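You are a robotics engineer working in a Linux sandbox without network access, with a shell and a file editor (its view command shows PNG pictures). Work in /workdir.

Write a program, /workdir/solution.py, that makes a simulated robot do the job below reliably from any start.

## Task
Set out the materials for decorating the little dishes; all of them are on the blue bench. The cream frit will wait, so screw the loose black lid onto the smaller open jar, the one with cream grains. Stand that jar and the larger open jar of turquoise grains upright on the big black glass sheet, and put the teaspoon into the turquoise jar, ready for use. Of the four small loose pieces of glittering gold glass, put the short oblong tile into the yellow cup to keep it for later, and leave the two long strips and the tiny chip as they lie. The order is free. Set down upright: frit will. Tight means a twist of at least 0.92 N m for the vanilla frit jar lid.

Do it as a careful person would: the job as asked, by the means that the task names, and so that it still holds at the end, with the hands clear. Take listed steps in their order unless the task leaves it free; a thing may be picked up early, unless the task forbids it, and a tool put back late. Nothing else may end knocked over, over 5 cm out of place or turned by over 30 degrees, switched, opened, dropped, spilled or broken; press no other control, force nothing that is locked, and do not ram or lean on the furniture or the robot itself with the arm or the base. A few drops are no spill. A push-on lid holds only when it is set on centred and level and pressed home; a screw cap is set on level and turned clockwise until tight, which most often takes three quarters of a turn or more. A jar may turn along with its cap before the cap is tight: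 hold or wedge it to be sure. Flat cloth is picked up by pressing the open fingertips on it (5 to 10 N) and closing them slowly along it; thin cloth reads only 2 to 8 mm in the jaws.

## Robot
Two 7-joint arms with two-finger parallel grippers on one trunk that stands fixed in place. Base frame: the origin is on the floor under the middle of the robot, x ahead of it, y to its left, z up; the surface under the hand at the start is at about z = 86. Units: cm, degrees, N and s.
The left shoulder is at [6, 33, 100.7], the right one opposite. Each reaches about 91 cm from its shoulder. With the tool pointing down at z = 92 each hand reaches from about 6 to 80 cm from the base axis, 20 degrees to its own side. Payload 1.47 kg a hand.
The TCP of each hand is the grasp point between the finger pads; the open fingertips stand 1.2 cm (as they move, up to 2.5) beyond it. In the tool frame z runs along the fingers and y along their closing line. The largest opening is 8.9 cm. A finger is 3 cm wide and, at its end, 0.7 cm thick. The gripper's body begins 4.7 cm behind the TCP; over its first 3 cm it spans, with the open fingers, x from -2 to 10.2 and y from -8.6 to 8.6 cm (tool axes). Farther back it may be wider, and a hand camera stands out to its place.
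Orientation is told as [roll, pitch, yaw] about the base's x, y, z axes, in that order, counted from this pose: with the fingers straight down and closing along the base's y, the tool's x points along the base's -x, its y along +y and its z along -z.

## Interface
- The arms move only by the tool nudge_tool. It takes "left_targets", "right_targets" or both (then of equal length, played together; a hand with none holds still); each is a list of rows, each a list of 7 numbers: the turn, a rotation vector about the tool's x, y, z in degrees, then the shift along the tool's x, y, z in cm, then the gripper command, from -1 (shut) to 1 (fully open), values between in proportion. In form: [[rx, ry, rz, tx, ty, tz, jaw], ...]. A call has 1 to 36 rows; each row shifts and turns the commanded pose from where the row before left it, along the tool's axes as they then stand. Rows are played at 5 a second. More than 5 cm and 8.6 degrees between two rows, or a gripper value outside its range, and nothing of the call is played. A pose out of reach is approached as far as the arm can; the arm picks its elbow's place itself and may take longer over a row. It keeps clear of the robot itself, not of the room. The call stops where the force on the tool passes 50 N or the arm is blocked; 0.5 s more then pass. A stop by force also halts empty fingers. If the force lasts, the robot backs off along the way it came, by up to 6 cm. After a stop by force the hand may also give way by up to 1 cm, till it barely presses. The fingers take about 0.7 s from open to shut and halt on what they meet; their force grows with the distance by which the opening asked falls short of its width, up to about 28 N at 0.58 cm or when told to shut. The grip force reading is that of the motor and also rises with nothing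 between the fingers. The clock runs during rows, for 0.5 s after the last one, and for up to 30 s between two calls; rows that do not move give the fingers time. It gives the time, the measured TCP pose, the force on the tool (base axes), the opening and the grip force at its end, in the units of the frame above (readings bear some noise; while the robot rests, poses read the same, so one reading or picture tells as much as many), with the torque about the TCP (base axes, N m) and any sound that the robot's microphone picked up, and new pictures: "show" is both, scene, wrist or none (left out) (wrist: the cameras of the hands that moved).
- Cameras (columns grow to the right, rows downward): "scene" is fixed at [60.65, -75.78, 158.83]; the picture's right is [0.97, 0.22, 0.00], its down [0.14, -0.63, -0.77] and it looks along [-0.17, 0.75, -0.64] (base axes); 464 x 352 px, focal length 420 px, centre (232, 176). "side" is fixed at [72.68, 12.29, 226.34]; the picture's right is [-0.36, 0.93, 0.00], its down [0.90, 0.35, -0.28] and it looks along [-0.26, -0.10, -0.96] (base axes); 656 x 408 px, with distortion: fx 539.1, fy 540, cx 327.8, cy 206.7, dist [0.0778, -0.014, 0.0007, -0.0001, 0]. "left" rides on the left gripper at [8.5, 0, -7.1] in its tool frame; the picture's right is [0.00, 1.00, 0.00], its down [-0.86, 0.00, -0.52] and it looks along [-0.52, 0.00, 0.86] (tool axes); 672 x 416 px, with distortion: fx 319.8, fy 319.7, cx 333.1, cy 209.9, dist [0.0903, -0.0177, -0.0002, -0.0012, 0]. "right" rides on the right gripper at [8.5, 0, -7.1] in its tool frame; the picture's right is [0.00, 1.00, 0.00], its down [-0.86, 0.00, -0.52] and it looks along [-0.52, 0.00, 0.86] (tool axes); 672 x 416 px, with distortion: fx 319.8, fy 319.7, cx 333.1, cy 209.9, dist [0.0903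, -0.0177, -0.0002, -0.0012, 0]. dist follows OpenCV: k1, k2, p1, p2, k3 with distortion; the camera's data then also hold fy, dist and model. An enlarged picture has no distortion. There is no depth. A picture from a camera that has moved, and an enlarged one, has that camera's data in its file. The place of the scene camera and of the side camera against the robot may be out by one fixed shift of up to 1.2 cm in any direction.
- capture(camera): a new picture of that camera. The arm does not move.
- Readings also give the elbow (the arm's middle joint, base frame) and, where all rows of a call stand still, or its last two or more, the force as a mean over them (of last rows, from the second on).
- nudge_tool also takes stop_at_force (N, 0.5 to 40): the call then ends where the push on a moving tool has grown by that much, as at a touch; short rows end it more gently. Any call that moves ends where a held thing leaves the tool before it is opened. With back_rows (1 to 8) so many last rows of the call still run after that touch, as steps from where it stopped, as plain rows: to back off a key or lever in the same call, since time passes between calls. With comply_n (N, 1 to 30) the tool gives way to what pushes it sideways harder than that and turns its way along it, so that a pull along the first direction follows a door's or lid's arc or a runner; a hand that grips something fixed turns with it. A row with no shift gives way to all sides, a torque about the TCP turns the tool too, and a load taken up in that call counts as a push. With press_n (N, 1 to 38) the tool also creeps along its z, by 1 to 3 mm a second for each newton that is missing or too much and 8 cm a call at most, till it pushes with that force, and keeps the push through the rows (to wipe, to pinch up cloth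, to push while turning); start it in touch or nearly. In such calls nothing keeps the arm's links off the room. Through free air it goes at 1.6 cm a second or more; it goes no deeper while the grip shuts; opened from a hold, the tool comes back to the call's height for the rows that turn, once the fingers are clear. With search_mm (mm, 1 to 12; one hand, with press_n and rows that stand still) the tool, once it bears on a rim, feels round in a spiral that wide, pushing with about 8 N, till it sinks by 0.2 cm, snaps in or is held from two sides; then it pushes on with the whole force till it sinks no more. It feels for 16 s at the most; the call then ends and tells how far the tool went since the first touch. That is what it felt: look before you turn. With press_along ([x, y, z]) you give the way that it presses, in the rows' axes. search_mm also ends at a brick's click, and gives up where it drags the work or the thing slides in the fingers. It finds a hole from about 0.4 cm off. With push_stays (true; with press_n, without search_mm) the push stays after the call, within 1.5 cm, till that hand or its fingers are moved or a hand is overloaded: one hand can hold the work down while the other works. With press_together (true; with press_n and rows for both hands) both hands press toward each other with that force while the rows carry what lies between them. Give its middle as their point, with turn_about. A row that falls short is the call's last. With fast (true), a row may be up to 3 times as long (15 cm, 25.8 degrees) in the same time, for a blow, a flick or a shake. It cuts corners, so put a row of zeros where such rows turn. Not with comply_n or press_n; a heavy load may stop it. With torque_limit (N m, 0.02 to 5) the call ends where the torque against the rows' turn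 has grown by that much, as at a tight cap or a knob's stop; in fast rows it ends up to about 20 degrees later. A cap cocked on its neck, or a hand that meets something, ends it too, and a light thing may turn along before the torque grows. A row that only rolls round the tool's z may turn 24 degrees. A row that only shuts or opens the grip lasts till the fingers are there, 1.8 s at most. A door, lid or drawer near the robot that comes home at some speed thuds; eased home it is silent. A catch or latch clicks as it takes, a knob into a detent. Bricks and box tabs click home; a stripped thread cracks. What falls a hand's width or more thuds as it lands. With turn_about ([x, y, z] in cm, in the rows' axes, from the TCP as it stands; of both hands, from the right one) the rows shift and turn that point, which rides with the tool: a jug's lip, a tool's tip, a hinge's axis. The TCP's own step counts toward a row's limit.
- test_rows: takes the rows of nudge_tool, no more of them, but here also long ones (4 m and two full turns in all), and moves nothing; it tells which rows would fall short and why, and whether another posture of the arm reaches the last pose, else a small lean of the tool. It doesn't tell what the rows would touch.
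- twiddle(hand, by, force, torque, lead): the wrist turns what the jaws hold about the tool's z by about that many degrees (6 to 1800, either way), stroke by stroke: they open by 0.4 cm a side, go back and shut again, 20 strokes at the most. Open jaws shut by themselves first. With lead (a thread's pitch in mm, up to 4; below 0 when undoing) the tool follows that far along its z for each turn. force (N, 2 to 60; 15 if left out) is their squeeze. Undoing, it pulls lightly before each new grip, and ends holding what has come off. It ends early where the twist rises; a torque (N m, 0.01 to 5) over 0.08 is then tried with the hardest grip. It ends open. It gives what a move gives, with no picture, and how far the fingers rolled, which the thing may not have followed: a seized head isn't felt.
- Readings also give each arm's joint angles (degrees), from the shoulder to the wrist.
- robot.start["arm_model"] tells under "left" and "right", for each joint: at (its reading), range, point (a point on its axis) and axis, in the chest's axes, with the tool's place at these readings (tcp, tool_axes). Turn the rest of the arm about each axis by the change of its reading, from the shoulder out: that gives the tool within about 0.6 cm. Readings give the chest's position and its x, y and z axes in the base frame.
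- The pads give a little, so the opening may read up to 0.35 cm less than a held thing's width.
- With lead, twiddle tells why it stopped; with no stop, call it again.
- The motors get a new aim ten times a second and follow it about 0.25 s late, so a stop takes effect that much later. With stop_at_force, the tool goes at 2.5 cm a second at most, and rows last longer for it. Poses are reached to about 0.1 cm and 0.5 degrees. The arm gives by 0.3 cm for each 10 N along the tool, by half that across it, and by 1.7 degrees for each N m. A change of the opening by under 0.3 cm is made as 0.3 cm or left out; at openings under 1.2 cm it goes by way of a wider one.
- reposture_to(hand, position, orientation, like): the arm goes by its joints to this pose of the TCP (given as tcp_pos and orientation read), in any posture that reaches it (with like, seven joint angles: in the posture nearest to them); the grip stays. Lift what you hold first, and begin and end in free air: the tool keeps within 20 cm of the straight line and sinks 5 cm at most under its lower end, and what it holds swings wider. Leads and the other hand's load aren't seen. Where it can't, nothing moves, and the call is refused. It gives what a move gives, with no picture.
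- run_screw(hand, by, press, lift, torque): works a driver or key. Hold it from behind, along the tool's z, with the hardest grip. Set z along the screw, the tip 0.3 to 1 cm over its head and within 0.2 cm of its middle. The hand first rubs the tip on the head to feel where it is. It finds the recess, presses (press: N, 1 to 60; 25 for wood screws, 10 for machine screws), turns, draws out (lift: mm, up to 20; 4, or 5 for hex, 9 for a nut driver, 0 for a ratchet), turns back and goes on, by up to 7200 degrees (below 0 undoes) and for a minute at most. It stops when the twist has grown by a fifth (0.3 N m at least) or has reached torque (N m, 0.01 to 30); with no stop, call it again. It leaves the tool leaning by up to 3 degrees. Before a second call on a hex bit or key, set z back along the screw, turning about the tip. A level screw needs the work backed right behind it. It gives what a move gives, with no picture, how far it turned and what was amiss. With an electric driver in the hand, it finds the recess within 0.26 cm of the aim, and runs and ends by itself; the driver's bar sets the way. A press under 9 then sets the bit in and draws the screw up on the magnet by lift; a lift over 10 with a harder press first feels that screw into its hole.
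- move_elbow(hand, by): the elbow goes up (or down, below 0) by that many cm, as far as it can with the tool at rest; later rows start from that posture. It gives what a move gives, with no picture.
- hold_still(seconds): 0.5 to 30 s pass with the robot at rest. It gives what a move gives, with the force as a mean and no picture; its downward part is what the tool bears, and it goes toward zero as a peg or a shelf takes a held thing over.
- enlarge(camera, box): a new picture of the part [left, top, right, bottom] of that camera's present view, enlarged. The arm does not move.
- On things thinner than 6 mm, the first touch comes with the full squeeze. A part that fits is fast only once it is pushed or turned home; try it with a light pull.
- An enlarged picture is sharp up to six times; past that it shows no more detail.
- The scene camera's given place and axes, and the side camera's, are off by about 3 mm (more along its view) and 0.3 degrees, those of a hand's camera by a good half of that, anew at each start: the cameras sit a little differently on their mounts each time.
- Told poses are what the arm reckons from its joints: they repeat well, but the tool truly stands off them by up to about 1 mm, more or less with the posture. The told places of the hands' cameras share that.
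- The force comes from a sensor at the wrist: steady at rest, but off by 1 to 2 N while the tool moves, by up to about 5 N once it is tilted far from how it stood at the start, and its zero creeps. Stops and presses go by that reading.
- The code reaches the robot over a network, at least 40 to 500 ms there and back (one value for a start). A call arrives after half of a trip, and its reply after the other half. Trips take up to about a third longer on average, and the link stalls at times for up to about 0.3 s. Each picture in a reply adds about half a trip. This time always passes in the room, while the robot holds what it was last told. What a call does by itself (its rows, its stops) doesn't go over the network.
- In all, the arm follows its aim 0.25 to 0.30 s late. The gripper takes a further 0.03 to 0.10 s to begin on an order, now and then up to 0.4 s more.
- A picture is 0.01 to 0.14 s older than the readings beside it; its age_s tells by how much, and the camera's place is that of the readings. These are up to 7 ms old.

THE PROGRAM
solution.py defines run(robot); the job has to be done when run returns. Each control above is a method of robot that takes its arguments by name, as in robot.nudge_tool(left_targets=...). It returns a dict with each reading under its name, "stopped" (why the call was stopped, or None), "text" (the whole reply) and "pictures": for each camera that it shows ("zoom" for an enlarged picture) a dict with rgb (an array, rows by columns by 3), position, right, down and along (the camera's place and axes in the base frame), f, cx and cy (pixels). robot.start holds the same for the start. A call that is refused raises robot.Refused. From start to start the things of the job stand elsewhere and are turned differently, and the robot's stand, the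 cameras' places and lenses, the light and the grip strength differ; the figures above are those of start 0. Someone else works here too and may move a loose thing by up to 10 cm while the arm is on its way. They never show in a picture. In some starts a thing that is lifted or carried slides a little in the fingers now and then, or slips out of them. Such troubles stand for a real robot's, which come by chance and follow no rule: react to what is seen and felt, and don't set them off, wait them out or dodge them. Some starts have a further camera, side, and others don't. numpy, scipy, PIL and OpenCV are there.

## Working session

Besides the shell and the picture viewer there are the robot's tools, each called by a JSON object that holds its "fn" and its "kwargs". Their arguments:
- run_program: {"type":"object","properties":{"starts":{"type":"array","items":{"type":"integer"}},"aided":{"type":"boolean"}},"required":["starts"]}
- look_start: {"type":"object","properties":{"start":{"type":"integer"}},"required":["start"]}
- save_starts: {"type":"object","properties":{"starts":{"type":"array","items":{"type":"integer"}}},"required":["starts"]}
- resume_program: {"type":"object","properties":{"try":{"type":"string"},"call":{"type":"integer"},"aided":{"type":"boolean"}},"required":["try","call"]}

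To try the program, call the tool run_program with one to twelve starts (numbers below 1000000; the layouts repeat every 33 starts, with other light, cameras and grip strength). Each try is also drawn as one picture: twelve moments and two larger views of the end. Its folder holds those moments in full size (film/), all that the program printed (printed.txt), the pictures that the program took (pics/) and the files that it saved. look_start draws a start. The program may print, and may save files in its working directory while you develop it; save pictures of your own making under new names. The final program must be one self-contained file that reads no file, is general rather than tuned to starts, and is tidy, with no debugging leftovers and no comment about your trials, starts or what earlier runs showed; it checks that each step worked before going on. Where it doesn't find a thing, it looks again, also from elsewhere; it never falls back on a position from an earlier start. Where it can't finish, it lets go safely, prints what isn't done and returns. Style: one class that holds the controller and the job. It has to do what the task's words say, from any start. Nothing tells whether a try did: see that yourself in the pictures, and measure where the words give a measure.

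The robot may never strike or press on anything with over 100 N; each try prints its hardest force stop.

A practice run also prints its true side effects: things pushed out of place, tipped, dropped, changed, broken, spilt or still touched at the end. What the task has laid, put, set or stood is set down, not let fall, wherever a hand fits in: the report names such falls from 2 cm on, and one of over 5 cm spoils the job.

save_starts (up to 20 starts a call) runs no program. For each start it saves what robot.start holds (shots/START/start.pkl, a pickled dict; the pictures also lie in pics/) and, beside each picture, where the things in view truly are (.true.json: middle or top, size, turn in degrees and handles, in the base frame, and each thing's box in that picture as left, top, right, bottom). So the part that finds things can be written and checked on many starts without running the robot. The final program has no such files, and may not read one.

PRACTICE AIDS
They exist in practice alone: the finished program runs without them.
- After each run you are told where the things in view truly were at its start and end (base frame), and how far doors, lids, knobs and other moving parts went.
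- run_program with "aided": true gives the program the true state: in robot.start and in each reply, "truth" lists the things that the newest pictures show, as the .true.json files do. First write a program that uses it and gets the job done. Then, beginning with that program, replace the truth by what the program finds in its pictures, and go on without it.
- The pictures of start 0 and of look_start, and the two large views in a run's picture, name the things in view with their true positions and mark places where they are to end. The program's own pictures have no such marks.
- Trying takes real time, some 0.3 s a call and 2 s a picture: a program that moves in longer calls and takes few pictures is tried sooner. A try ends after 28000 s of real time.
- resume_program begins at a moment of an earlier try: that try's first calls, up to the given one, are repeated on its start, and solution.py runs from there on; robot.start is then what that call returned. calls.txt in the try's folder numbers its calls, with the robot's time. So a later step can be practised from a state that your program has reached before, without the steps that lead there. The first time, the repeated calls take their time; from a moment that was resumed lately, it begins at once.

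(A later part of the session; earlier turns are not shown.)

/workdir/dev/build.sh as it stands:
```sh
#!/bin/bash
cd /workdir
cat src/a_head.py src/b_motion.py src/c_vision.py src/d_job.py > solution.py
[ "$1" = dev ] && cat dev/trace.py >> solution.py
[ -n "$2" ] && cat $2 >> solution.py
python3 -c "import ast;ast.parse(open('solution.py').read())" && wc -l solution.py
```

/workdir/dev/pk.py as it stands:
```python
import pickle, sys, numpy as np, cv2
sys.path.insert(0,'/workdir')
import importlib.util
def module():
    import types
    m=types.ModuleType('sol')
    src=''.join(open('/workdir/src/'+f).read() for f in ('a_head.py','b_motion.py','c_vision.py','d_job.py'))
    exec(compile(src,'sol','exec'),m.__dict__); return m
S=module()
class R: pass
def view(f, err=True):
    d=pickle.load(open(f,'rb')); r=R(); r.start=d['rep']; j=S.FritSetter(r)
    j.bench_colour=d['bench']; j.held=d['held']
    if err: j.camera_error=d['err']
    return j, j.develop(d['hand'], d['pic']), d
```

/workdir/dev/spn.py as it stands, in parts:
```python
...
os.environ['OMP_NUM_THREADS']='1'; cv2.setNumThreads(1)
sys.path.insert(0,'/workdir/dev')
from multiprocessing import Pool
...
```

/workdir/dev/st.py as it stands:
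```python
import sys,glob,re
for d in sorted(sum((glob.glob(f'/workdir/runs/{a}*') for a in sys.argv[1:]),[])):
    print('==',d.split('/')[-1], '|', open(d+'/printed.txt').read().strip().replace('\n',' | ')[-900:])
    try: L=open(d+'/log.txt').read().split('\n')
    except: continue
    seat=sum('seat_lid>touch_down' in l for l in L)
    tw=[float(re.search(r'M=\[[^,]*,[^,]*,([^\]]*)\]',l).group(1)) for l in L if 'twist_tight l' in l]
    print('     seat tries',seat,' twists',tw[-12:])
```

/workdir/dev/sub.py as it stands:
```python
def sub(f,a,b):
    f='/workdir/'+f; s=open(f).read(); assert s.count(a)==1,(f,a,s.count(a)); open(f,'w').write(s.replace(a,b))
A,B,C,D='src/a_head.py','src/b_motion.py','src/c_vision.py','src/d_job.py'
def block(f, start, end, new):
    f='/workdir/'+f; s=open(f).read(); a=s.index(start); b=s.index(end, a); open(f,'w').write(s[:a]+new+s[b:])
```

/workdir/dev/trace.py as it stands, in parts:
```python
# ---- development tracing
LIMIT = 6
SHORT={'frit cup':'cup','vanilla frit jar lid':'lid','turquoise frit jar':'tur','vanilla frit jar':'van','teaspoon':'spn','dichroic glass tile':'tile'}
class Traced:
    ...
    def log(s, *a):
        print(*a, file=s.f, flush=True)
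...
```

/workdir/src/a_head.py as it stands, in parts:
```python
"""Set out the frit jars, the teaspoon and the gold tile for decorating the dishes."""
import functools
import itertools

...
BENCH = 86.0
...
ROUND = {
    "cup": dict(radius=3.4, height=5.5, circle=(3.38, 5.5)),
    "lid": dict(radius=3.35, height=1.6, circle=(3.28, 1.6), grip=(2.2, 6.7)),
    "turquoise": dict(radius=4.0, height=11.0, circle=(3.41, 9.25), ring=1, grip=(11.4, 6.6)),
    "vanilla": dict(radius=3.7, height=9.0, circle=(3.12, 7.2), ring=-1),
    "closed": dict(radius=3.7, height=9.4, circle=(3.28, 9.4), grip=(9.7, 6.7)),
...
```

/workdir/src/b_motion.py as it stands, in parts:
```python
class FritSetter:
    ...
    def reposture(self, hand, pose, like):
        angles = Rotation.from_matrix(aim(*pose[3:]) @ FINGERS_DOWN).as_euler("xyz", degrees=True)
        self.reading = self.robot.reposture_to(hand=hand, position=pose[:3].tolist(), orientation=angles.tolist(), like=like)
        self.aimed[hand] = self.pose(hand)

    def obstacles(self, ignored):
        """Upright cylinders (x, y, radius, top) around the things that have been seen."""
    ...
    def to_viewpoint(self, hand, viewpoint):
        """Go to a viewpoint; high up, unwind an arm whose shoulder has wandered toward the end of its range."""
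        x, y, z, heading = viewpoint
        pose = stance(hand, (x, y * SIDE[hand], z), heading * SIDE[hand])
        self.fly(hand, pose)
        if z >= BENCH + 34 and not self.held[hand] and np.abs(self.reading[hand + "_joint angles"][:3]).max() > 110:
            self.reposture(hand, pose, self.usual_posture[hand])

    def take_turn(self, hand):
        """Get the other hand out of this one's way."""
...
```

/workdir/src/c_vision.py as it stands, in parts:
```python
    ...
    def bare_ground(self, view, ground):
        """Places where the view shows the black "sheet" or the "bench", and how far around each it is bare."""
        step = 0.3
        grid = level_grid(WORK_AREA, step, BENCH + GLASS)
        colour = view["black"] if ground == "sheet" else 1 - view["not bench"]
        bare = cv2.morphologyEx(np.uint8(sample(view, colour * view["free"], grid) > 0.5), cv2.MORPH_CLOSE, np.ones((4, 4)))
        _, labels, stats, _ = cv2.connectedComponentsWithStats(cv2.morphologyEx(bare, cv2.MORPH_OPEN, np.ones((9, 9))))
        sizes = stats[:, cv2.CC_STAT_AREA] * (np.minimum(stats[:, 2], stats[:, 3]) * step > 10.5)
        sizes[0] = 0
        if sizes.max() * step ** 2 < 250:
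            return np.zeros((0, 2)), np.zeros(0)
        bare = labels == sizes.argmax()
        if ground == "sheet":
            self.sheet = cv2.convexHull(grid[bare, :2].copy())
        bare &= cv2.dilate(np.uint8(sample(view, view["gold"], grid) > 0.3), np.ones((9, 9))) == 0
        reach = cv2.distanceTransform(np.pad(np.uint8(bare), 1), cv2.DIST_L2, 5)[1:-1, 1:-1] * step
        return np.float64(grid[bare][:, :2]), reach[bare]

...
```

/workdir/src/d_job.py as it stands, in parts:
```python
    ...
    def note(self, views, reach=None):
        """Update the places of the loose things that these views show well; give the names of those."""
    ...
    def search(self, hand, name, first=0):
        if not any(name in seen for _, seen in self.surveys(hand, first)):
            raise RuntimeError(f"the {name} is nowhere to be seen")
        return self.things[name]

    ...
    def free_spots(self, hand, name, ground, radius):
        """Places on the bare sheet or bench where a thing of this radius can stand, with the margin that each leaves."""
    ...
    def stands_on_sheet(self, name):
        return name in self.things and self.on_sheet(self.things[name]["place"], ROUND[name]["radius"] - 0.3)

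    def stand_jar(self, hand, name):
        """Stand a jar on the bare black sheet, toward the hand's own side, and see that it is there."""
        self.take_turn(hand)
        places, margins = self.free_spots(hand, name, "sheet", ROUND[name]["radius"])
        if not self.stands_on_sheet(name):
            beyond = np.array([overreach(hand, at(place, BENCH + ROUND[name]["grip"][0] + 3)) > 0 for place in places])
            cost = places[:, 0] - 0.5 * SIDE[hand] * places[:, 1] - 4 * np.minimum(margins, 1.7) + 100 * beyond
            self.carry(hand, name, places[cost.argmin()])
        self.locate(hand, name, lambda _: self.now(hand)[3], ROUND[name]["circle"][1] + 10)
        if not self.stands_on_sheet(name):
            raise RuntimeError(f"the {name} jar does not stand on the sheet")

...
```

```bash
cd /workdir && python - <<'E'
import sys; sys.path.insert(0,'/workdir/dev')
from sub import *
sub(A,"import functools\n","import contextlib\nimport functools\n")
sub(B,'''            self.reposture(hand, pose, self.usual_posture[hand])

''','''            with contextlib.suppress(self.robot.Refused):
                self.reposture(hand, pose, self.usual_posture[hand])

''')
sub(C,'''        _, labels, stats, _ = cv2''','''        for *place, radius, top in self.obstacles(()):
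            stretch = (view["position"][2] - BENCH) / (view["position"][2] - top)
            hidden = view["position"][:2] + stretch * (place - view["position"][:2])
            bare[np.linalg.norm(grid[..., :2] - hidden, axis=2) < stretch * radius] = 0
        _, labels, stats, _ = cv2''')
sub(C,'''            self.sheet = cv2.convexHull(grid[bare, :2].copy())''','''            self.sheet = cv2.convexHull(np.vstack([grid[bare, :2], *([] if self.sheet is None else self.sheet)]))''')
E
cat > /tmp/t.py <<'E'
import sys,glob,re,numpy as np,cv2
sys.path.insert(0,'/workdir/dev')
from pk import S,view
for d in sorted(glob.glob('runs/018_*'))[:6]:
    sheet=None
    for l in open(d+'/log.txt'):
        if re.search('stand_(turquoise|vanilla)>free_spots>surveys capture',l):
            j,v,_=view(glob.glob(d+f'/v{int(l.split()[0]):03d}_*.pkl')[0]); j.sheet=sheet
            if 'vanilla' in l: j.loose={'closed','turquoise','cup'}
            j.note([v]); p,r=j.bare_ground(v,'sheet'); sheet=j.sheet
            print(d[-7:],l.split()[1][:12],list(j.things),sheet.min(axis=(0,1)),sheet.max(axis=(0,1)),round(cv2.contourArea(sheet)),r.max().round(1))
E
python /tmp/t.py; dev/build.sh dev
```

```text
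start12 stand_turquo ['cup', 'lid', 'spoon', 'tile', 'turquoise', 'vanilla'] [ 53.2 -25.2] [79.9 14.1] 870 7.5
start12 stand_vanill ['closed', 'cup', 'turquoise'] [ 52.9 -25.2] [79.9 14.1] 900 5.7
start12 stand_vanill ['closed', 'cup', 'turquoise'] [ 52.9 -25.2] [79.9 14.1] 901 5.5
start12 stand_vanill ['cup', 'turquoise'] [ 52.9 -25.2] [79.9 14.1] 901 5.7
start12 stand_vanill ['cup', 'turquoise'] [ 52.9 -25.2] [79.9 14.1] 901 5.7
start12 stand_vanill ['cup'] [ 52.9 -25.2] [79.9 14.1] 901 5.7
start12 stand_vanill ['cup', 'turquoise'] [ 52.9 -25.2] [79.9 14.1] 901 5.7
start43 stand_turquo ['lid', 'spoon', 'tile', 'turquoise', 'vanilla'] [ 53.5 -15. ] [79.3 24.3] 804 7.5
start43 stand_vanill ['closed', 'cup'] [ 53.2 -15.6] [79.9 24.3] 898 7.2
start43 stand_vanill ['closed', 'cup'] [ 53.2 -15.6] [79.9 24.3] 900 7.2
start44 stand_turquo ['lid', 'spoon', 'tile', 'turquoise', 'vanilla'] [ 53.2 -15. ] [79. 24.] 805 7.2
start44 stand_vanill [] [ 53.2 -15. ] [79.6 24. ] 885 6.9
start46 stand_turquo ['lid', 'spoon', 'tile', 'turquoise', 'vanilla'] [ 58. -15.] [81.7 24. ] 717 7.2
start46 stand_vanill ['closed', 'cup'] [ 58. -15.] [81.7 24.3] 811 6.9
start47 stand_turquo ['lid', 'spoon', 'tile', 'turquoise', 'vanilla'] [ 53.2 -15. ] [79. 24.] 789 7.2
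start47 stand_vanill ['closed', 'cup'] [ 53.2 -15.6] [80.2 24.3] 899 7.2
start48 stand_turquo ['lid', 'spoon', 'tile', 'turquoise', 'vanilla'] [ 53.2 -20.1] [79.3 18.9] 812 7.2
start48 stand_vanill ['cup'] [ 53.2 -20.1] [79.6 19.2] 884 7.0
start48 stand_vanill ['closed', 'cup'] [ 53.2 -20.1] [79.9 19.2] 887 7.0
start48 stand_vanill ['closed', 'cup'] [ 53.2 -20.1] [79.9 19.2] 887 5.7
1208 solution.pyTraceback (most recent call last):
  File "/tmp/t.py", line 11, in <module>
    print(d[-7:],l.split()[1][:12],list(j.things),sheet.min(axis=(0,1)),sheet.max(axis=(0,1)),round(cv2.contourArea(sheet)),r.max().round(1))
                                                                                                                            ~~~~~^^
    return umr_maximum(a, axis, None, out, keepdims, initial, where)
ValueError: zero-size array to reduction operation maximum which has no identity
```

```bash
cd /workdir && python - <<'E'
import sys; sys.path.insert(0,'/workdir/dev')
from sub import *
sub(D,'''        places, margins = self.free_spots(hand, name, "sheet", ROUND[name]["radius"])
        if not self.stands_on_sheet(name):
''','''        if not self.stands_on_sheet(name):
            places, margins = self.free_spots(hand, name, "sheet", ROUND[name]["radius"])
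''')
sub('dev/trace.py','LIMIT = 6','LIMIT = 10')
E
dev/build.sh dev
```

```text
1208 solution.py
```

{"fn": "run_program", "kwargs": {"starts": [100,101,102,103,104,105,106,107,108,109,110,111]}}

```text
start 100: the program ran to its end; ended at 375 s after 148 calls; force stops 0; side effects: none; picture: runs/023_start100/film.png
truly, at the start (base frame, cm): dichroic glass tile middle [66.3, 13.7, 86.4], turned -123.0 degrees; frit cup middle [38.6, 40.0, 88.8], turned 88.0 degrees; vanilla frit jar middle [35.0, 3.8, 90.5], turned -54.0 degrees; big black glass sheet middle [66.4, -0.7, 86.1], turned -90.0 degrees; turquoise frit jar middle [40.7, -19.1, 91.5], turned 102.0 degrees; teaspoon middle [38.2, -33.1, 86.7], turned 136.0 degrees; vanilla frit jar lid middle [41.0, 14.0, 86.8], turned -90.0 degrees
truly, at the end (base frame, cm): dichroic glass tile middle [38.7, 40.1, 86.5], turned -127.0 degrees; frit cup middle [38.6, 40.0, 88.8], turned 87.0 degrees; vanilla frit jar middle [59.4, 4.7, 90.8], turned -136.0 degrees; big black glass sheet middle [66.4, -0.7, 86.1], turned -90.0 degrees; turquoise frit jar middle [58.5, -14.8, 91.8], turned 101.0 degrees; teaspoon middle [59.3, -16.4, 94.9], turned 116.0 degrees; vanilla frit jar lid middle [59.4, 4.7, 94.9], turned -57.0 degrees; wide dichroic glass strip middle [63.5, 12.9, 86.4], turned 129.0 degrees; small dichroic glass chip middle [66.3, 11.7, 86.4], turned 166.0 degrees; thin dichroic glass strip middle [67.5, 11.5, 86.4], turned 45.0 degrees; big white glass sheet middle [77.6, -12.9, 86.4], turned -90.0 degrees; long clear glass sheet middle [85.9, 20.7, 86.4], turned 53.0 degrees; narrow glue brush middle [92.5, 0.1, 86.4], turned -92.0 degrees; fused white glass blank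 middle [57.2, -70.5, 86.3], turned -92.0 degrees; black glass square middle [58.5, -57.5, 86.1], turned -89.0 degrees; wide wash brush middle [96.5, 12.1, 86.4], turned -88.0 degrees
truly, parts that move: kiln power switch turns from -13 (shut) to 13 (open) degrees: -13 at the start, -13 to -13 on the way, -13 at the end
The job is done.

start 101: the program ran to its end; ended at 388 s after 142 calls; force stops 0; side effects: none; picture: runs/023_start101/film.png
truly, at the start (base frame, cm): dichroic glass tile middle [66.3, 13.7, 86.4], turned -123.0 degrees; frit cup middle [37.1, 24.4, 88.8], turned 83.0 degrees; vanilla frit jar middle [35.1, -5.4, 90.5], turned 14.0 degrees; big black glass sheet middle [66.4, -0.7, 86.1], turned -90.0 degrees; turquoise frit jar middle [43.4, -18.5, 91.5], turned -156.0 degrees; teaspoon middle [39.9, -37.7, 86.7], turned 58.0 degrees; vanilla frit jar lid middle [41.0, 14.0, 86.8], turned -90.0 degrees; white glass square middle [58.5, -33.5, 86.1], turned -88.0 degrees
truly, at the end (base frame, cm): dichroic glass tile middle [37.0, 24.1, 86.5], turned -125.0 degrees; frit cup middle [36.9, 24.8, 88.8], turned 81.0 degrees; vanilla frit jar middle [59.5, 4.8, 90.8], turned -75.0 degrees; big black glass sheet middle [66.4, -0.7, 86.1], turned -90.0 degrees; turquoise frit jar middle [58.8, -14.6, 91.8], turned -156.0 degrees; teaspoon middle [59.5, -16.3, 94.9], turned 113.0 degrees; vanilla frit jar lid middle [59.5, 4.8, 94.9], turned -82.0 degrees; wide dichroic glass strip middle [63.5, 12.9, 86.4], turned 129.0 degrees; small dichroic glass chip middle [66.3, 11.7, 86.4], turned 166.0 degrees; thin dichroic glass strip middle [67.5, 11.5, 86.4], turned 45.0 degrees; big white glass sheet middle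 [77.6, -12.9, 86.4], turned -90.0 degrees; long clear glass sheet middle [85.9, 20.7, 86.4], turned 53.0 degrees; narrow glue brush middle [92.5, 0.1, 86.4], turned -92.0 degrees; fused white glass blank middle [57.2, -70.5, 86.3], turned -92.0 degrees; black glass square middle [58.5, -57.5, 86.1], turned -89.0 degrees; wide wash brush middle [96.5, 12.1, 86.4], turned -88.0 degrees
The job is done.

start 102: the program ran to its end; ended at 388 s after 151 calls; force stops 0; side effects: none; picture: runs/023_start102/film.png
truly, at the start (base frame, cm): dichroic glass tile middle [66.3, 8.7, 86.4], turned -123.0 degrees; frit cup middle [33.0, 20.6, 88.8], turned 33.0 degrees; vanilla frit jar middle [46.2, -2.8, 90.5], turned 27.0 degrees; big black glass sheet middle [66.4, -5.7, 86.1], turned -90.0 degrees; turquoise frit jar middle [44.7, -24.6, 91.5], turned 92.0 degrees; teaspoon middle [33.5, -47.7, 86.7], turned 73.0 degrees; vanilla frit jar lid middle [41.0, 9.0, 86.8], turned -90.0 degrees; white glass square middle [58.5, -38.5, 86.1], turned -88.0 degrees
truly, at the end (base frame, cm): dichroic glass tile middle [33.2, 20.9, 86.5], turned -121.0 degrees; frit cup middle [33.1, 20.8, 88.8], turned 36.0 degrees; vanilla frit jar middle [59.4, 0.3, 90.8], turned -85.0 degrees; big black glass sheet middle [66.4, -5.7, 86.1], turned -90.0 degrees; turquoise frit jar middle [58.8, -19.7, 91.8], turned 91.0 degrees; teaspoon middle [58.9, -21.3, 94.5], turned 98.0 degrees; vanilla frit jar lid middle [59.4, 0.3, 94.9], turned -97.0 degrees; wide dichroic glass strip middle [63.5, 7.9, 86.4], turned 129.0 degrees; small dichroic glass chip middle [66.3, 6.7, 86.4], turned 166.0 degrees; thin dichroic glass strip middle [67.5, 6.5, 86.4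], turned 45.0 degrees; big white glass sheet middle [77.6, -17.9, 86.4], turned -90.0 degrees; long clear glass sheet middle [85.9, 15.7, 86.4], turned 53.0 degrees; narrow glue brush middle [92.5, -4.9, 86.4], turned -92.0 degrees; black glass square middle [58.5, -62.5, 86.1], turned -89.0 degrees; fused white glass blank middle [57.2, -75.5, 86.3], turned -92.0 degrees; clear glass square middle [58.5, -50.5, 86.1], turned -93.0 degrees
The job is done.

start 103: the program ran to its end; ended at 445 s after 182 calls; force stops 0; side effects: none; picture: runs/023_start103/film.png
truly, at the start (base frame, cm): dichroic glass tile middle [66.3, 8.7, 86.4], turned -123.0 degrees; frit cup middle [39.7, 39.8, 88.8], turned -20.0 degrees; vanilla frit jar middle [41.1, -13.9, 90.5], turned -24.0 degrees; big black glass sheet middle [66.4, -5.7, 86.1], turned -90.0 degrees; turquoise frit jar middle [46.2, -34.0, 91.5], turned 44.0 degrees; teaspoon middle [45.6, -47.3, 86.7], turned -17.0 degrees; vanilla frit jar lid middle [41.0, 9.0, 86.8], turned -90.0 degrees
truly, at the end (base frame, cm): dichroic glass tile middle [40.0, 40.5, 86.5], turned -118.0 degrees; frit cup middle [39.6, 39.9, 88.8], turned -20.0 degrees; vanilla frit jar middle [59.5, 0.0, 90.8], turned -136.0 degrees; big black glass sheet middle [66.4, -5.7, 86.1], turned -90.0 degrees; turquoise frit jar middle [59.2, -19.4, 91.8], turned 44.0 degrees; teaspoon middle [58.8, -17.6, 95.2], turned -78.0 degrees; vanilla frit jar lid middle [59.5, 0.0, 94.9], turned -97.0 degrees; wide dichroic glass strip middle [63.5, 7.9, 86.4], turned 129.0 degrees; small dichroic glass chip middle [66.3, 6.7, 86.4], turned 166.0 degrees; thin dichroic glass strip middle [67.5, 6.5, 86.4], turned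 45.0 degrees; big white glass sheet middle [77.6, -17.9, 86.4], turned -90.0 degrees; long clear glass sheet middle [85.9, 15.7, 86.4], turned 53.0 degrees; narrow glue brush middle [92.5, -4.9, 86.4], turned -92.0 degrees; black glass square middle [58.5, -62.5, 86.1], turned -89.0 degrees; fused white glass blank middle [57.2, -75.5, 86.3], turned -92.0 degrees; clear glass square middle [58.5, -50.5, 86.1], turned -93.0 degrees
Setback in keep_tile: the tile did not get down into the cup
The job is done.

start 104: the program ran to its end; ended at 352 s after 156 calls; force stops 0; side effects: none; picture: runs/023_start104/film.png
truly, at the start (base frame, cm): dichroic glass tile middle [66.3, 18.7, 86.4], turned -123.0 degrees; frit cup middle [44.8, 47.2, 88.8], turned -68.0 degrees; vanilla frit jar middle [46.5, 5.9, 90.5], turned -136.0 degrees; big black glass sheet middle [66.4, 4.3, 86.1], turned -90.0 degrees; turquoise frit jar middle [31.4, -17.0, 91.5], turned 111.0 degrees; teaspoon middle [39.4, -42.9, 86.7], turned 152.0 degrees; vanilla frit jar lid middle [41.0, 19.0, 86.8], turned -90.0 degrees; white glass square middle [58.5, -28.5, 86.1], turned -88.0 degrees
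truly, at the end (base frame, cm): dichroic glass tile middle [44.5, 46.8, 86.5], turned -119.0 degrees; frit cup middle [44.9, 47.4, 88.8], turned -68.0 degrees; vanilla frit jar middle [59.1, 11.7, 90.8], turned 96.0 degrees; big black glass sheet middle [66.4, 4.3, 86.1], turned -90.0 degrees; turquoise frit jar middle [59.1, -9.6, 91.8], turned 111.0 degrees; teaspoon middle [60.6, -10.7, 95.1], turned 146.0 degrees; vanilla frit jar lid middle [59.1, 11.7, 94.9], turned -115.0 degrees; wide dichroic glass strip middle [63.5, 17.9, 86.4], turned 129.0 degrees; small dichroic glass chip middle [66.3, 16.7, 86.4], turned 166.0 degrees; thin dichroic glass strip middle [67.5, 16.5, 86.4], turned 45.0 degrees; big white glass sheet middle [77.6, -7.9, 86.4], turned -90.0 degrees; long clear glass sheet middle [85.9, 25.7, 86.4], turned 53.0 degrees; fused white glass blank middle [57.2, -65.5, 86.3], turned -92.0 degrees; narrow glue brush middle [92.5, 5.1, 86.4], turned -92.0 degrees; black glass square middle [58.5, -52.5, 86.1], turned -89.0 degrees; kiln door middle [70.1, -86.9, 114.5], turned to 0.0 degrees (shut 0.0, open 110.0)
truly, parts that move: kiln door turns from 0 (shut) to 110 (open) degrees: 0 at the start, 0 to 0 on the way, 0 at the end; kiln power switch turns from -13 (shut) to 13 (open) degrees: -13 at the start, -13 to -13 on the way, -13 at the end; kiln programme dial turns from -50 (shut) to 50 (open) degrees: -50 at the start, -50 to -50 on the way, -50 at the end
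The job is done.

start 105: the program ran to its end; ended at 451 s after 159 calls; force stops 0; side effects: none; picture: runs/023_start105/film.png
truly, at the start (base frame, cm): dichroic glass tile middle [66.3, 13.7, 86.4], turned -123.0 degrees; frit cup middle [28.2, 39.5, 88.8], turned -18.0 degrees; vanilla frit jar middle [36.3, -19.7, 90.5], turned 104.0 degrees; big black glass sheet middle [66.4, -0.7, 86.1], turned -90.0 degrees; turquoise frit jar middle [42.1, -36.1, 91.5], turned -176.0 degrees; teaspoon middle [32.7, -43.6, 86.7], turned 180.0 degrees; vanilla frit jar lid middle [41.0, 14.0, 86.8], turned -90.0 degrees; wide dichroic glass strip middle [63.5, 12.9, 86.4], turned 129.0 degrees; small dichroic glass chip middle [66.3, 11.7, 86.4], turned 166.0 degrees; thin dichroic glass strip middle [67.5, 11.5, 86.4], turned 45.0 degrees; white glass square middle [58.5, -33.5, 86.1], turned -88.0 degrees
truly, at the end (base frame, cm): dichroic glass tile middle [27.9, 39.2, 86.5], turned -120.0 degrees; frit cup middle [28.1, 39.7, 88.8], turned -16.0 degrees; vanilla frit jar middle [59.7, -1.1, 90.8], turned 8.0 degrees; big black glass sheet middle [66.4, -0.7, 86.1], turned -90.0 degrees; turquoise frit jar middle [58.8, -15.0, 91.8], turned -172.0 degrees; teaspoon middle [59.6, -13.1, 95.3], turned -113.0 degrees; vanilla frit jar lid middle [59.7, -1.1, 94.9], turned -84.0 degrees; wide dichroic glass strip middle [63.5, 12.9, 86.4], turned 129.0 degrees; small dichroic glass chip middle [66.3, 11.7, 86.4], turned 167.0 degrees; thin dichroic glass strip middle [67.5, 11.5, 86.4], turned 45.0 degrees; big white glass sheet middle [77.6, -12.9, 86.4], turned -90.0 degrees; white glass square middle [58.5, -33.5, 86.1], turned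 -88.0 degrees; narrow glue brush middle [92.5, 0.1, 86.4], turned -92.0 degrees; long clear glass sheet middle [85.9, 20.7, 86.4], turned 53.0 degrees; fused white glass blank middle [57.2, -70.5, 86.3], turned -92.0 degrees; black glass square middle [58.5, -57.5, 86.1], turned -89.0 degrees
truly, parts that move: kiln power switch turns from -13 (shut) to 13 (open) degrees: -13 at the start, -13 to -13 on the way, -13 at the end
The job is done.

start 106: the program ran to its end; ended at 358 s after 147 calls; force stops 0; side effects: none; picture: runs/023_start106/film.png
truly, at the start (base frame, cm): dichroic glass tile middle [66.3, 18.7, 86.4], turned -123.0 degrees; frit cup middle [59.7, 28.9, 88.8], turned -63.0 degrees; vanilla frit jar middle [29.3, 20.6, 90.5], turned -132.0 degrees; big black glass sheet middle [66.4, 4.3, 86.1], turned -90.0 degrees; turquoise frit jar middle [44.2, -20.6, 91.5], turned 66.0 degrees; teaspoon middle [29.5, -9.1, 86.7], turned 129.0 degrees; vanilla frit jar lid middle [41.0, 19.0, 86.8], turned -90.0 degrees
truly, at the end (base frame, cm): dichroic glass tile middle [60.1, 29.5, 86.5], turned -124.0 degrees; frit cup middle [59.8, 29.1, 88.8], turned -63.0 degrees; vanilla frit jar middle [59.6, 9.6, 90.8], turned 131.0 degrees; big black glass sheet middle [66.4, 4.3, 86.1], turned -90.0 degrees; turquoise frit jar middle [58.7, -9.6, 91.8], turned 66.0 degrees; teaspoon middle [59.8, -11.2, 95.1], turned 132.0 degrees; vanilla frit jar lid middle [59.6, 9.6, 94.9], turned 11.0 degrees; wide dichroic glass strip middle [63.5, 17.9, 86.4], turned 129.0 degrees; small dichroic glass chip middle [66.3, 16.7, 86.4], turned 166.0 degrees; thin dichroic glass strip middle [67.5, 16.5, 86.4], turned 45.0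 degrees; big white glass sheet middle [77.6, -7.9, 86.4], turned -90.0 degrees; long clear glass sheet middle [85.9, 25.7, 86.4], turned 53.0 degrees; narrow glue brush middle [92.5, 5.1, 86.4], turned -92.0 degrees; fused white glass blank middle [57.2, -65.5, 86.3], turned -92.0 degrees; black glass square middle [58.5, -52.5, 86.1], turned -89.0 degrees; kiln door middle [70.1, -86.9, 114.5], turned to 0.0 degrees (shut 0.0, open 110.0)
truly, parts that move: kiln door turns from 0 (shut) to 110 (open) degrees: 0 at the start, 0 to 0 on the way, 0 at the end
The job is done.

start 107: the program ran to its end; ended at 448 s after 182 calls; force stops 0; side effects: none; picture: runs/023_start107/film.png
truly, at the start (base frame, cm): dichroic glass tile middle [66.3, 13.7, 86.4], turned -123.0 degrees; frit cup middle [55.8, 34.3, 88.8], turned -17.0 degrees; vanilla frit jar middle [28.6, -3.9, 90.5], turned -71.0 degrees; big black glass sheet middle [66.4, -0.7, 86.1], turned -90.0 degrees; turquoise frit jar middle [38.2, -19.1, 91.5], turned -96.0 degrees; teaspoon middle [36.2, -45.2, 86.7], turned 87.0 degrees; vanilla frit jar lid middle [41.0, 14.0, 86.8], turned -90.0 degrees; white glass square middle [58.5, -33.5, 86.1], turned -88.0 degrees
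truly, at the end (base frame, cm): dichroic glass tile middle [55.8, 34.2, 86.5], turned -117.0 degrees; frit cup middle [56.0, 34.5, 88.8], turned -18.0 degrees; vanilla frit jar middle [59.9, 5.4, 90.8], turned -143.0 degrees; big black glass sheet middle [66.4, -0.7, 86.1], turned -90.0 degrees; turquoise frit jar middle [59.1, -14.4, 91.8], turned -96.0 degrees; teaspoon middle [59.7, -16.3, 95.1], turned 116.0 degrees; vanilla frit jar lid middle [59.9, 5.4, 94.9], turned -61.0 degrees; wide dichroic glass strip middle [63.5, 12.9, 86.4], turned 129.0 degrees; small dichroic glass chip middle [66.3, 11.7, 86.4], turned 166.0 degrees; thin dichroic glass strip middle [67.5, 11.5, 86.4], turned 45.0 degrees; big white glass sheet middle [77.6, -12.9, 86.4], turned -90.0 degrees; long clear glass sheet middle [85.9, 20.7, 86.4], turned 53.0 degrees; narrow glue brush middle [92.5, 0.1, 86.4], turned -92.0 degrees; fused white glass blank middle [57.2, -70.5, 86.3], turned -92.0 degrees; black glass square middle [58.5, -57.5, 86.1], turned -89.0 degrees; wide wash brush middle [96.5, 12.1, 86.4], turned -88.0 degrees
truly, parts that move: kiln power switch turns from -13 (shut) to 13 (open) degrees: -13 at the start, -13 to -13 on the way, -13 at the end
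Setback in put_spoon: the right hand fell short of its aim
While freeing the right hand: the right hand fell short of its aim
Setback in put_spoon: the right hand fell short of its aim
While freeing the right hand: the right hand fell short of its aim
Setback in put_spoon: the right hand fell short of its aim
While freeing the right hand: the right hand fell short of its aim
Setback in start_lid: row 1 steps farther than a row can; nothing moved
Setback in start_lid: the right hand fell short of its aim
While freeing the right hand: the right hand fell short of its aim
Setback in start_lid: row 1 steps farther than a row can; nothing moved
Setback in put_spoon: row 1 steps farther than a row can; nothing moved
Setback in put_spoon: the right hand fell short of its aim
While freeing the right hand: the right hand fell short of its aim
The job is done.

start 108: the program ran to its end; ended at 873 s after 331 calls; force stops 0; side effects: none; picture: runs/023_start108/film.png
truly, at the start (base frame, cm): dichroic glass tile middle [66.3, 13.7, 86.4], turned -123.0 degrees; frit cup middle [52.2, 26.1, 88.8], turned -70.0 degrees; vanilla frit jar middle [30.7, 1.2, 90.5], turned 74.0 degrees; big black glass sheet middle [66.4, -0.7, 86.1], turned -90.0 degrees; turquoise frit jar middle [41.9, -17.1, 91.5], turned 37.0 degrees; teaspoon middle [43.6, -51.1, 86.7], turned -76.0 degrees; vanilla frit jar lid middle [41.0, 14.0, 86.8], turned -90.0 degrees; wide dichroic glass strip middle [63.5, 12.9, 86.4], turned 129.0 degrees
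truly, at the end (base frame, cm): dichroic glass tile middle [52.0, 25.5, 86.5], turned -118.0 degrees; frit cup middle [52.2, 26.2, 88.8], turned -70.0 degrees; vanilla frit jar middle [58.0, -12.2, 90.8], turned -12.0 degrees; big black glass sheet middle [66.4, -0.7, 86.1], turned -90.0 degrees; turquoise frit jar middle [59.5, 2.0, 91.8], turned 39.0 degrees; teaspoon middle [58.4, 3.4, 94.7], turned -55.0 degrees; vanilla frit jar lid middle [58.0, -12.2, 94.9], turned -71.0 degrees; wide dichroic glass strip middle [63.5, 12.9, 86.4], turned 129.0 degrees; thin dichroic glass strip middle [67.5, 11.5, 86.4], turned 45.0 degrees; big white glass sheet middle [77.6, -12.9, 86.4], turned -90.0 degrees; white glass square middle [58.5, -33.5, 86.1], turned -88.0 degrees; fused white glass blank middle [57.2, -70.5, 86.3], turned -92.0 degrees; black glass square middle [58.5, -57.5, 86.1], turned -89.0 degrees; clear glass square middle [58.5, -45.5, 86.1], turned -93.0 degrees; kiln power switch middle [67.3, -78.5, 92.6], turned to -13.0 degrees (shut -13.0, open 13.0)
truly, parts that move: kiln power switch turns from -13 (shut) to 13 (open) degrees: -13 at the start, -13 to -13 on the way, -13 at the end
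Setback in stand_turquoise: the turquoise slipped out of the fingers
Setback in put_spoon: the spoon slipped out of the fingers
Setback in start_lid: the lid slid in the fingers
Setback in stand_vanilla: the left hand fell short of its aim
Setback in stand_vanilla: the left hand fell short of its aim
Setback in stand_vanilla: the left hand fell short of its aim
Setback in stand_vanilla: the left hand fell short of its aim
Setback in stand_vanilla: the left hand fell short of its aim
Setback in stand_vanilla: the left hand fell short of its aim
Setback in stand_vanilla: the closed slipped out of the fingers
aborted

start 109: the program ran to its end; ended at 435 s after 162 calls; force stops 0; side effects: none; picture: runs/023_start109/film.png
truly, at the start (base frame, cm): dichroic glass tile middle [66.3, 18.7, 86.4], turned -123.0 degrees; frit cup middle [44.0, 42.7, 88.8], turned -114.0 degrees; vanilla frit jar middle [41.6, 0.2, 90.5], turned 67.0 degrees; big black glass sheet middle [66.4, 4.3, 86.1], turned -90.0 degrees; turquoise frit jar middle [36.2, -15.7, 91.5], turned -68.0 degrees; teaspoon middle [32.9, -32.8, 86.7], turned -152.0 degrees; vanilla frit jar lid middle [41.0, 19.0, 86.8], turned -90.0 degrees; wide dichroic glass strip middle [63.5, 17.9, 86.4], turned 129.0 degrees; small dichroic glass chip middle [66.3, 16.7, 86.4], turned 166.0 degrees
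truly, at the end (base frame, cm): dichroic glass tile middle [43.7, 42.3, 86.5], turned -125.0 degrees; frit cup middle [44.0, 42.7, 88.8], turned -114.0 degrees; vanilla frit jar middle [59.5, 9.5, 90.8], turned -60.0 degrees; big black glass sheet middle [66.4, 4.3, 86.1], turned -90.0 degrees; turquoise frit jar middle [59.1, -9.5, 91.8], turned -67.0 degrees; teaspoon middle [59.3, -7.7, 95.0], turned -107.0 degrees; vanilla frit jar lid middle [59.5, 9.5, 94.9], turned -114.0 degrees; wide dichroic glass strip middle [63.5, 17.9, 86.4], turned 129.0 degrees; small dichroic glass chip middle [66.3, 16.7, 86.4], turned 166.0 degrees; thin dichroic glass strip middle [67.5, 16.5, 86.4], turned 45.0 degrees; big white glass sheet middle [77.6, -7.9, 86.4], turned -90.0 degrees; long clear glass sheet middle [85.9, 25.7, 86.4], turned 53.0 degrees; narrow glue brush middle [92.5, 5.1, 86.4], turned -92.0 degrees; fused white glass blank middle [57.2, -65.5, 86.3], turned -92.0 degrees; black glass square middle [58.5, -52.5, 86.1], turned -89.0 degrees; kiln door middle [70.1, -86.9, 114.5], turned to 0.0 degrees (shut 0.0, open 110.0)
truly, parts that move: kiln door turns from 0 (shut) to 110 (open) degrees: 0 at the start, 0 to 0 on the way, 0 at the end
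The job is done.

start 110: the program ran to its end; ended at 373 s after 151 calls; force stops 0; side effects: none; picture: runs/023_start110/film.png
truly, at the start (base frame, cm): dichroic glass tile middle [66.3, 18.7, 86.4], turned -123.0 degrees; frit cup middle [43.3, 57.3, 88.8], turned -158.0 degrees; vanilla frit jar middle [30.1, 9.1, 90.5], turned -54.0 degrees; big black glass sheet middle [66.4, 4.3, 86.1], turned -90.0 degrees; turquoise frit jar middle [40.2, -5.1, 91.5], turned -50.0 degrees; teaspoon middle [33.2, -25.4, 86.7], turned 67.0 degrees; vanilla frit jar lid middle [41.0, 19.0, 86.8], turned -90.0 degrees
truly, at the end (base frame, cm): dichroic glass tile middle [43.5, 56.9, 86.5], turned -127.0 degrees; frit cup middle [43.4, 56.9, 88.8], turned -159.0 degrees; vanilla frit jar middle [59.5, 10.1, 90.8], turned -165.0 degrees; big black glass sheet middle [66.4, 4.3, 86.1], turned -90.0 degrees; turquoise frit jar middle [59.0, -9.7, 91.8], turned -50.0 degrees; teaspoon middle [59.3, -11.6, 95.2], turned 101.0 degrees; vanilla frit jar lid middle [59.5, 10.1, 94.9], turned -102.0 degrees; wide dichroic glass strip middle [63.5, 17.9, 86.4], turned 129.0 degrees; small dichroic glass chip middle [66.3, 16.7, 86.4], turned 166.0 degrees; thin dichroic glass strip middle [67.5, 16.5, 86.4], turned 45.0 degrees; big white glass sheet middle [77.6, -7.9, 86.4], turned -90.0 degrees; long clear glass sheet middle [85.9, 25.7, 86.4], turned 53.0 degrees; narrow glue brush middle [92.5, 5.1, 86.4], turned -92.0 degrees; fused white glass blank middle [57.2, -65.5, 86.3], turned -92.0 degrees; black glass square middle [58.5, -52.5, 86.1], turned -89.0 degrees; kiln door middle [70.2, -86.9, 114.5], turned to 0.0 degrees (shut 0.0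, open 110.0)
truly, parts that move: kiln door turns from 0 (shut) to 110 (open) degrees: 0 at the start, 0 to 0 on the way, 0 at the end
The job is done.

start 111: the program ran to its end; ended at 367 s after 141 calls; force stops 0; side effects: none; picture: runs/023_start111/film.png
truly, at the start (base frame, cm): dichroic glass tile middle [66.3, 8.7, 86.4], turned -123.0 degrees; frit cup middle [45.2, 24.8, 88.8], turned 70.0 degrees; vanilla frit jar middle [47.7, -0.4, 90.5], turned 96.0 degrees; big black glass sheet middle [66.4, -5.7, 86.1], turned -90.0 degrees; turquoise frit jar middle [39.2, -13.6, 91.5], turned 45.0 degrees; teaspoon middle [40.6, -48.6, 86.7], turned -142.0 degrees; vanilla frit jar lid middle [41.0, 9.0, 86.8], turned -90.0 degrees
truly, at the end (base frame, cm): dichroic glass tile middle [45.0, 24.6, 86.5], turned -116.0 degrees; frit cup middle [45.2, 24.9, 88.8], turned 71.0 degrees; vanilla frit jar middle [62.6, -2.2, 90.8], turned 11.0 degrees; big black glass sheet middle [66.4, -5.7, 86.1], turned -90.0 degrees; turquoise frit jar middle [59.1, -20.0, 91.8], turned 45.0 degrees; teaspoon middle [60.0, -18.5, 94.8], turned -120.0 degrees; vanilla frit jar lid middle [62.6, -2.2, 94.9], turned -77.0 degrees; wide dichroic glass strip middle [63.5, 7.9, 86.4], turned 129.0 degrees; small dichroic glass chip middle [66.3, 6.7, 86.4], turned 166.0 degrees; thin dichroic glass strip middle [67.5, 6.5, 86.4], turned 45.0 degrees; big white glass sheet middle [77.6, -17.9, 86.4], turned -90.0 degrees; long clear glass sheet middle [85.9, 15.7, 86.4], turned 53.0 degrees; narrow glue brush middle [92.5, -4.9, 86.4], turned -92.0 degrees; black glass square middle [58.5, -62.5, 86.1], turned -89.0 degrees; fused white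 glass blank middle [57.2, -75.5, 86.3], turned -92.0 degrees; clear glass square middle [58.5, -50.5, 86.1], turned -93.0 degrees
truly, parts that move: kiln power switch turns from -13 (shut) to 13 (open) degrees: -13 at the start, -13 to -13 on the way, -13 at the end
The job is done.
```

```bash
cd /workdir; python dev/st.py 023 | grep twists | cut -c1-140; n=$(grep -n "out of reach" runs/023_start107/log.txt | head -1 | cut -d: -f1); sed -n "$((n-8)),$((n+40))p" runs/023_start107/log.txt | grep -v "find " | sed -e 's/ F=.*w=/ w=/' | cut -c1-230
```

```text
     seat tries 1  twists [0.06, 0.05, 0.05, 0.33, 0.0, 0.66, 1.07, 1.21]
     seat tries 1  twists [0.07, 0.06, 0.06, 0.05, -0.01, 0.22, 0.68, 1.19]
     seat tries 1  twists [0.07, 0.02, 0.05, 0.08, 0.01, 0.07, 0.08, 0.79, 1.24]
     seat tries 4  twists [0.05, 0.07, -0.01, 0.06, 0.01, 0.06, 0.02, 0.76, 0.77, 0.0, 1.03, 1.17]
     seat tries 1  twists [0.04, 0.02, 0.04, -0.01, 0.05, 0.04, 0.08, 0.99, -0.02, 0.77, 0.7, 0.86]
     seat tries 1  twists [0.07, 0.03, 0.02, 0.0, 0.04, 0.03, 0.93, 0.0, 0.94, 1.17]
     seat tries 1  twists [0.07, 0.07, 0.05, 0.05, 0.0, 0.09, 0.94, 1.17]
     seat tries 1  twists [0.06, 0.03, 0.03, 0.05, -0.02, 0.64, 1.01, 1.27]
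     seat tries 1  twists [0.07, 0.08, 0.07, 0.07, 0.0, 0.04, 0.79, 1.13, 1.3]
     seat tries 3  twists [0.07, 0.07, 0.08, 0.07, 0.0, 0.06, 0.08, 0.06, 0.86, -0.01, 0.97, 1.17]
     seat tries 2  twists [0.07, 0.04, 0.07, 0.05, -0.01, 0.06, 0.26, 0.63, 1.29]
     seat tries 1  twists [0.07, 0.05, 0.07, 0.07, 0.0, 0.57, 1.11, 1.25]
58 152.0 put_spoon>fly r n10 p=[59.09,-14.7,109.89] o=[0.0,-49.8,-71.4] w=0.84 g=27.6 q7=-60 
59 155.2 put_spoon r n11 p=[59.09,-14.68,104.88] o=[0.0,-49.7,-71.3] w=0.84 g=27.7 q7=-54 
60 157.2 put_spoon>touch_down r n6 p=[59.09,-14.65,101.87] o=[0.0,-49.7,-71.3] w=0.84 g=27.9 q7=-51 
61 161.4 put_spoon>touch_down r n23 p=[59.09,-14.67,99.06] o=[0.0,-49.7,-71.3] w=0.84 g=27.7 q7=-48 STOP stopped in row 17 (right hand): the force on the tool changed by as much as was asked; the
62 162.8 put_spoon>set_jaws r n2 p=[59.09,-14.67,99.07] o=[-0.1,-50.2,-71.3] w=1.65 g=0.0 q7=-48 
63 164.6 put_spoon r n10 p=[58.11,-11.99,101.59] o=[0.2,-49.9,-71.3] w=1.65 g=0.0 q7=-50 
     | right hand out of reach, approached as far as the arm can: row 5 (row 5: joint 1 at its end (1 is at the shoulder); short by 0.7 cm and 0.0 degrees)
64 165.9 put_spoon r n0 p=[58.11,-12.02,101.6] o=[0.2,-49.8,-71.4] w=1.65 g=0.0 q7=-50 
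FREE HANDS
65 167.0 freed>free_hands>withdraw r n5 p=[58.15,-12.18,102.21] o=[0.2,-49.7,-71.9] w=1.65 g=0.0 q7=-51 
     | right hand out of reach, approached as far as the arm can: row 1 (row 1: joint 1 at its end (1 is at the shoulder); short by 1.4 cm and 0.0 degrees)
66 168.3 freed>free_hands>withdraw r n0 p=[58.14,-12.17,102.21] o=[0.2,-49.8,-71.9] w=1.65 g=0.0 q7=-51 
67 169.6 take_turn>to_viewpoint>fly l n2 p=[36.02,62.04,120.03] o=[0.2,0.0,-45.2] w=1.16 g=0.0 q7=106 
68 170.6 surveys>to_viewpoint>fly r n21 p=[58.19,-12.25,102.79] o=[0.2,-49.8,-71.9] w=1.65 g=0.1 q7=-51 
     | right hand out of reach, approached as far as the arm can: row 1 (row 1: joint 1 at its end (1 is at the shoulder); short by 1.7 cm and 0.0 degrees)
69 171.9 surveys>to_viewpoint>fly r n0 p=[58.19,-12.25,102.76] o=[0.2,-49.8,-71.9] w=1.65 g=0.0 q7=-51 
FREE HANDS
70 172.9 freed>free_hands>withdraw r n4 p=[58.12,-12.39,103.27] o=[0.3,-49.3,-71.9] w=1.65 g=0.1 q7=-52 
     | right hand out of reach, approached as far as the arm can: row 1 (row 1: joint 1 at its end (1 is at the shoulder); short by 1.5 cm and 0.0 degrees)
71 174.2 freed>free_hands>withdraw r n0 p=[58.12,-12.4,103.26] o=[0.3,-49.3,-71.9] w=1.65 g=0.1 q7=-52 
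72 175.3 surveys>to_viewpoint>fly r n20 p=[58.15,-12.49,103.79] o=[1.0,-49.3,-73.0] w=1.65 g=0.1 q7=-52 
     | right hand out of reach, approached as far as the arm can: row 1 (row 1: joint 1 at its end (1 is at the shoulder); short by 2.5 cm and 0.0 degrees)
73 176.6 surveys>to_viewpoint>fly r n0 p=[58.15,-12.48,103.78] o=[1.0,-49.3,-73.0] w=1.65 g=0.0 q7=-52 
FREE HANDS
74 177.6 freed>free_hands>withdraw r n4 p=[58.06,-12.61,104.21] o=[1.0,-49.3,-73.0] w=1.65 g=0.1 q7=-52 
     | right hand out of reach, approached as far as the arm can: row 1 (row 1: joint 1 at its end (1 is at the shoulder); short by 1.6 cm and 1.0 degrees)
75 178.9 freed>free_hands>withdraw r n0 p=[58.07,-12.61,104.19] o=[1.0,-49.3,-73.0] w=1.65 g=0.0 q7=-52 
76 180.0 take_turn>to_viewpoint>fly r n36 p=[58.11,-12.75,104.5] o=[0.3,-48.8,-72.4] w=1.65 g=0.0 q7=-52 
     | right hand out of reach, approached as far as the arm can: row 1 (row 1: joint 1 at its end (1 is at the shoulder); short by 1.2 cm and 1.0 degrees)
77 181.3 take_turn>to_viewpoint>fly r n0 p=[58.11,-12.73,104.5] o=[0.3,-48.8,-72.4] w=1.65 g=0.0 q7=-52 
REFUSED nudge_tool row 1 steps farther than a row can; nothing moved
FREE HANDS
FREE HANDS
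78 182.6 freed>free_hands>withdraw r n4 p=[58.12,-12.74,104.83] o=[0.3,-48.8,-72.4] w=1.65 g=0.1 q7=-53 
     | right hand out of reach, approached as far as the arm can: row 1 (row 1: joint 1 at its end (1 is at the shoulder); short by 1.6 cm and 0.0 degrees)
79 183.9 freed>free_hands>withdraw r n0 p=[58.12,-12.74,104.83] o=[0.3,-48.8,-72.4] w=1.65 g=0.0 q7=-53 
80 184.9 take_turn>to_viewpoint>fly r n36 p=[58.02,-12.85,105.27] o=[0.3,-48.8,-72.5] w=1.65 g=0.0 q7=-53 
     | right hand out of reach, approached as far as the arm can: row 1 (row 1: joint 1 at its end (1 is at the shoulder); short by 1.1 cm and 0.0 degrees)
81 186.2 take_turn>to_viewpoint>fly r n0 p=[58.03,-12.86,105.24] o=[0.3,-48.8,-72.4] w=1.65 g=0.0 q7=-53 
REFUSED nudge_tool row 1 steps farther than a row can; nothing moved
FREE HANDS
82 187.6 surveys>to_viewpoint>fly r n36 p=[58.34,-13.04,105.39] o=[-1.2,-48.7,-70.6] w=1.65 g=0.1 q7=-55 
     | right hand out of reach, approached as far as the arm can: row 1 (row 1: joint 1 at its end (1 is at the shoulder); short by 0.9 cm and 6.0 degrees)
83 189.0 surveys>to_viewpoint>fly r n0 p=[58.33,-13.02,105.44] o=[-1.2,-48.7,-70.6] w=1.65 g=0.1 q7=-55 
REFUSED nudge_tool row 1 steps farther than a row can; nothing moved
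FREE HANDS
FREE HANDS
```

```bash
cd /workdir && grep -v "find " runs/023_start103/log.txt | sed -n 14,34p | sed -e 's/stopped in row \([0-9]*\).*/r\1 touch/' | cut -c1-200; grep "find cup" runs/023_start103/log.txt | head
```

```text
14 44.9 keep_tile>skim l n29 p=[48.27,30.41,90.64] o=[-0.2,0.1,-123.4] F=[0.1,-0.1,0.1] M=[0.02,0.01,-0.01] w=1.77 g=10.7 q7=64 
15 47.6 locate>sight>fly l n10 p=[37.2,36.98,95.54] o=[-0.1,0.1,-128.5] F=[0.1,-0.1,-0.1] M=[0.0,0.0,0.0] w=1.71 g=9.0 q7=66 
16 keep_tile>locate>sight capture {'camera': 'left'} 
17 49.5 keep_tile l n4 p=[39.85,40.09,95.02] o=[-0.1,0.1,-128.5] F=[-0.1,-0.2,-0.1] M=[0.01,-0.01,0.01] w=1.71 g=9.0 q7=61 
18 51.2 keep_tile>touch_down l n13 p=[39.8,40.15,93.98] o=[-0.1,0.1,-128.5] F=[0.1,-0.1,-0.1] M=[0.01,0.02,-0.01] w=1.71 g=8.8 q7=61 STOP r5 touch
FREE HANDS
19 57.1 free_hands>put_back>fly l n26 p=[66.73,9.41,93.96] o=[0.1,-0.1,-123.4] F=[-0.4,0.0,-0.4] M=[0.01,-0.05,0.0] w=1.71 g=8.8 q7=67 
20 61.9 free_hands>put_back>touch_down l n21 p=[66.7,9.48,88.8] o=[0.2,-0.1,-123.4] F=[0.1,0.1,0.4] M=[0.01,-0.01,-0.01] w=1.71 g=8.6 q7=66 STOP r20 touch
21 63.6 put_back>release>set_jaws l n2 p=[66.7,9.47,88.8] o=[-0.3,0.2,-123.4] F=[-0.1,0.0,0.0] M=[-0.01,0.0,0.0] w=2.36 g=0.0 q7=66 
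22 66.3 freed>free_hands>withdraw l n10 p=[65.13,9.97,106.95] o=[-0.2,0.2,-123.4] F=[0.0,0.1,-0.4] M=[-0.01,0.01,0.0] w=2.36 g=0.1 q7=70 
23 67.4 take_turn>to_viewpoint>fly r n2 p=[36.04,-61.94,119.99] o=[0.0,0.0,45.1] F=[-0.1,0.0,0.0] M=[-0.01,-0.03,0.01] w=8.87 g=0.2 q7=94 
24 68.6 keep_tile>set_jaws l n2 p=[65.14,9.99,106.93] o=[-0.3,0.2,-123.4] F=[0.0,0.1,-0.3] M=[-0.02,-0.01,-0.01] w=2.36 g=0.1 q7=70 
25 74.5 locate>sight>fly l n26 p=[66.24,8.71,96.96] o=[0.3,-0.4,56.5] F=[0.0,0.2,-0.2] M=[-0.02,0.0,0.0] w=2.36 g=0.0 q7=-102 
26 take_tile>locate>sight capture {'camera': 'left'} 
27 76.2 locate>sight>fly l n2 p=[67.75,11.09,96.92] o=[0.3,-0.4,57.5] F=[0.2,0.2,-0.5] M=[-0.04,0.04,-0.01] w=2.36 g=0.1 q7=-104 
28 take_tile>locate>sight capture {'camera': 'left'} 
29 82.4 locate>sight>fly l n25 p=[67.77,11.05,96.97] o=[-0.2,0.3,-123.2] F=[0.1,-0.1,-0.2] M=[0.01,0.01,0.0] w=2.36 g=0.1 q7=66 
30 take_tile>locate>sight capture {'camera': 'left'} 
31 85.4 keep_tile>take_tile>pinch l n9 p=[67.7,11.1,90.08] o=[-0.2,0.3,-122.7] F=[0.0,0.2,-0.3] M=[-0.04,-0.01,0.0] w=2.36 g=0.0 q7=65 
32 86.7 keep_tile>take_tile>pinch l n3 p=[67.71,11.12,90.1] o=[-0.2,0.3,-122.7] F=[-0.1,0.2,-0.3] M=[-0.04,-0.01,0.0] w=2.36 g=0.0 q7=65 
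33 89.8 take_tile>pinch>touch_down l n17 p=[67.76,11.11,88.79] o=[-0.2,0.3,-122.7] F=[-0.3,0.4,0.3] M=[-0.03,0.0,0.0] w=2.36 g=0.1 q7=65 STOP r12 touch
        find cup {'place': [39.65, 39.96], 'score': 0.92}
        find cup None
        find cup {'place': [39.63, 39.83], 'score': 0.86}
        find cup {'place': [39.63, 39.83], 'score': 0.86}
        find cup {'place': [39.65, 39.82], 'score': 0.82}
        find cup {'place': [39.65, 39.82], 'score': 0.82}
        find cup {'place': [39.61, 39.88], 'score': 0.86}
        find cup {'place': [39.61, 39.88], 'score': 0.86}
        find cup None
        find cup {'place': [39.67, 40.04], 'score': 0.89}
```

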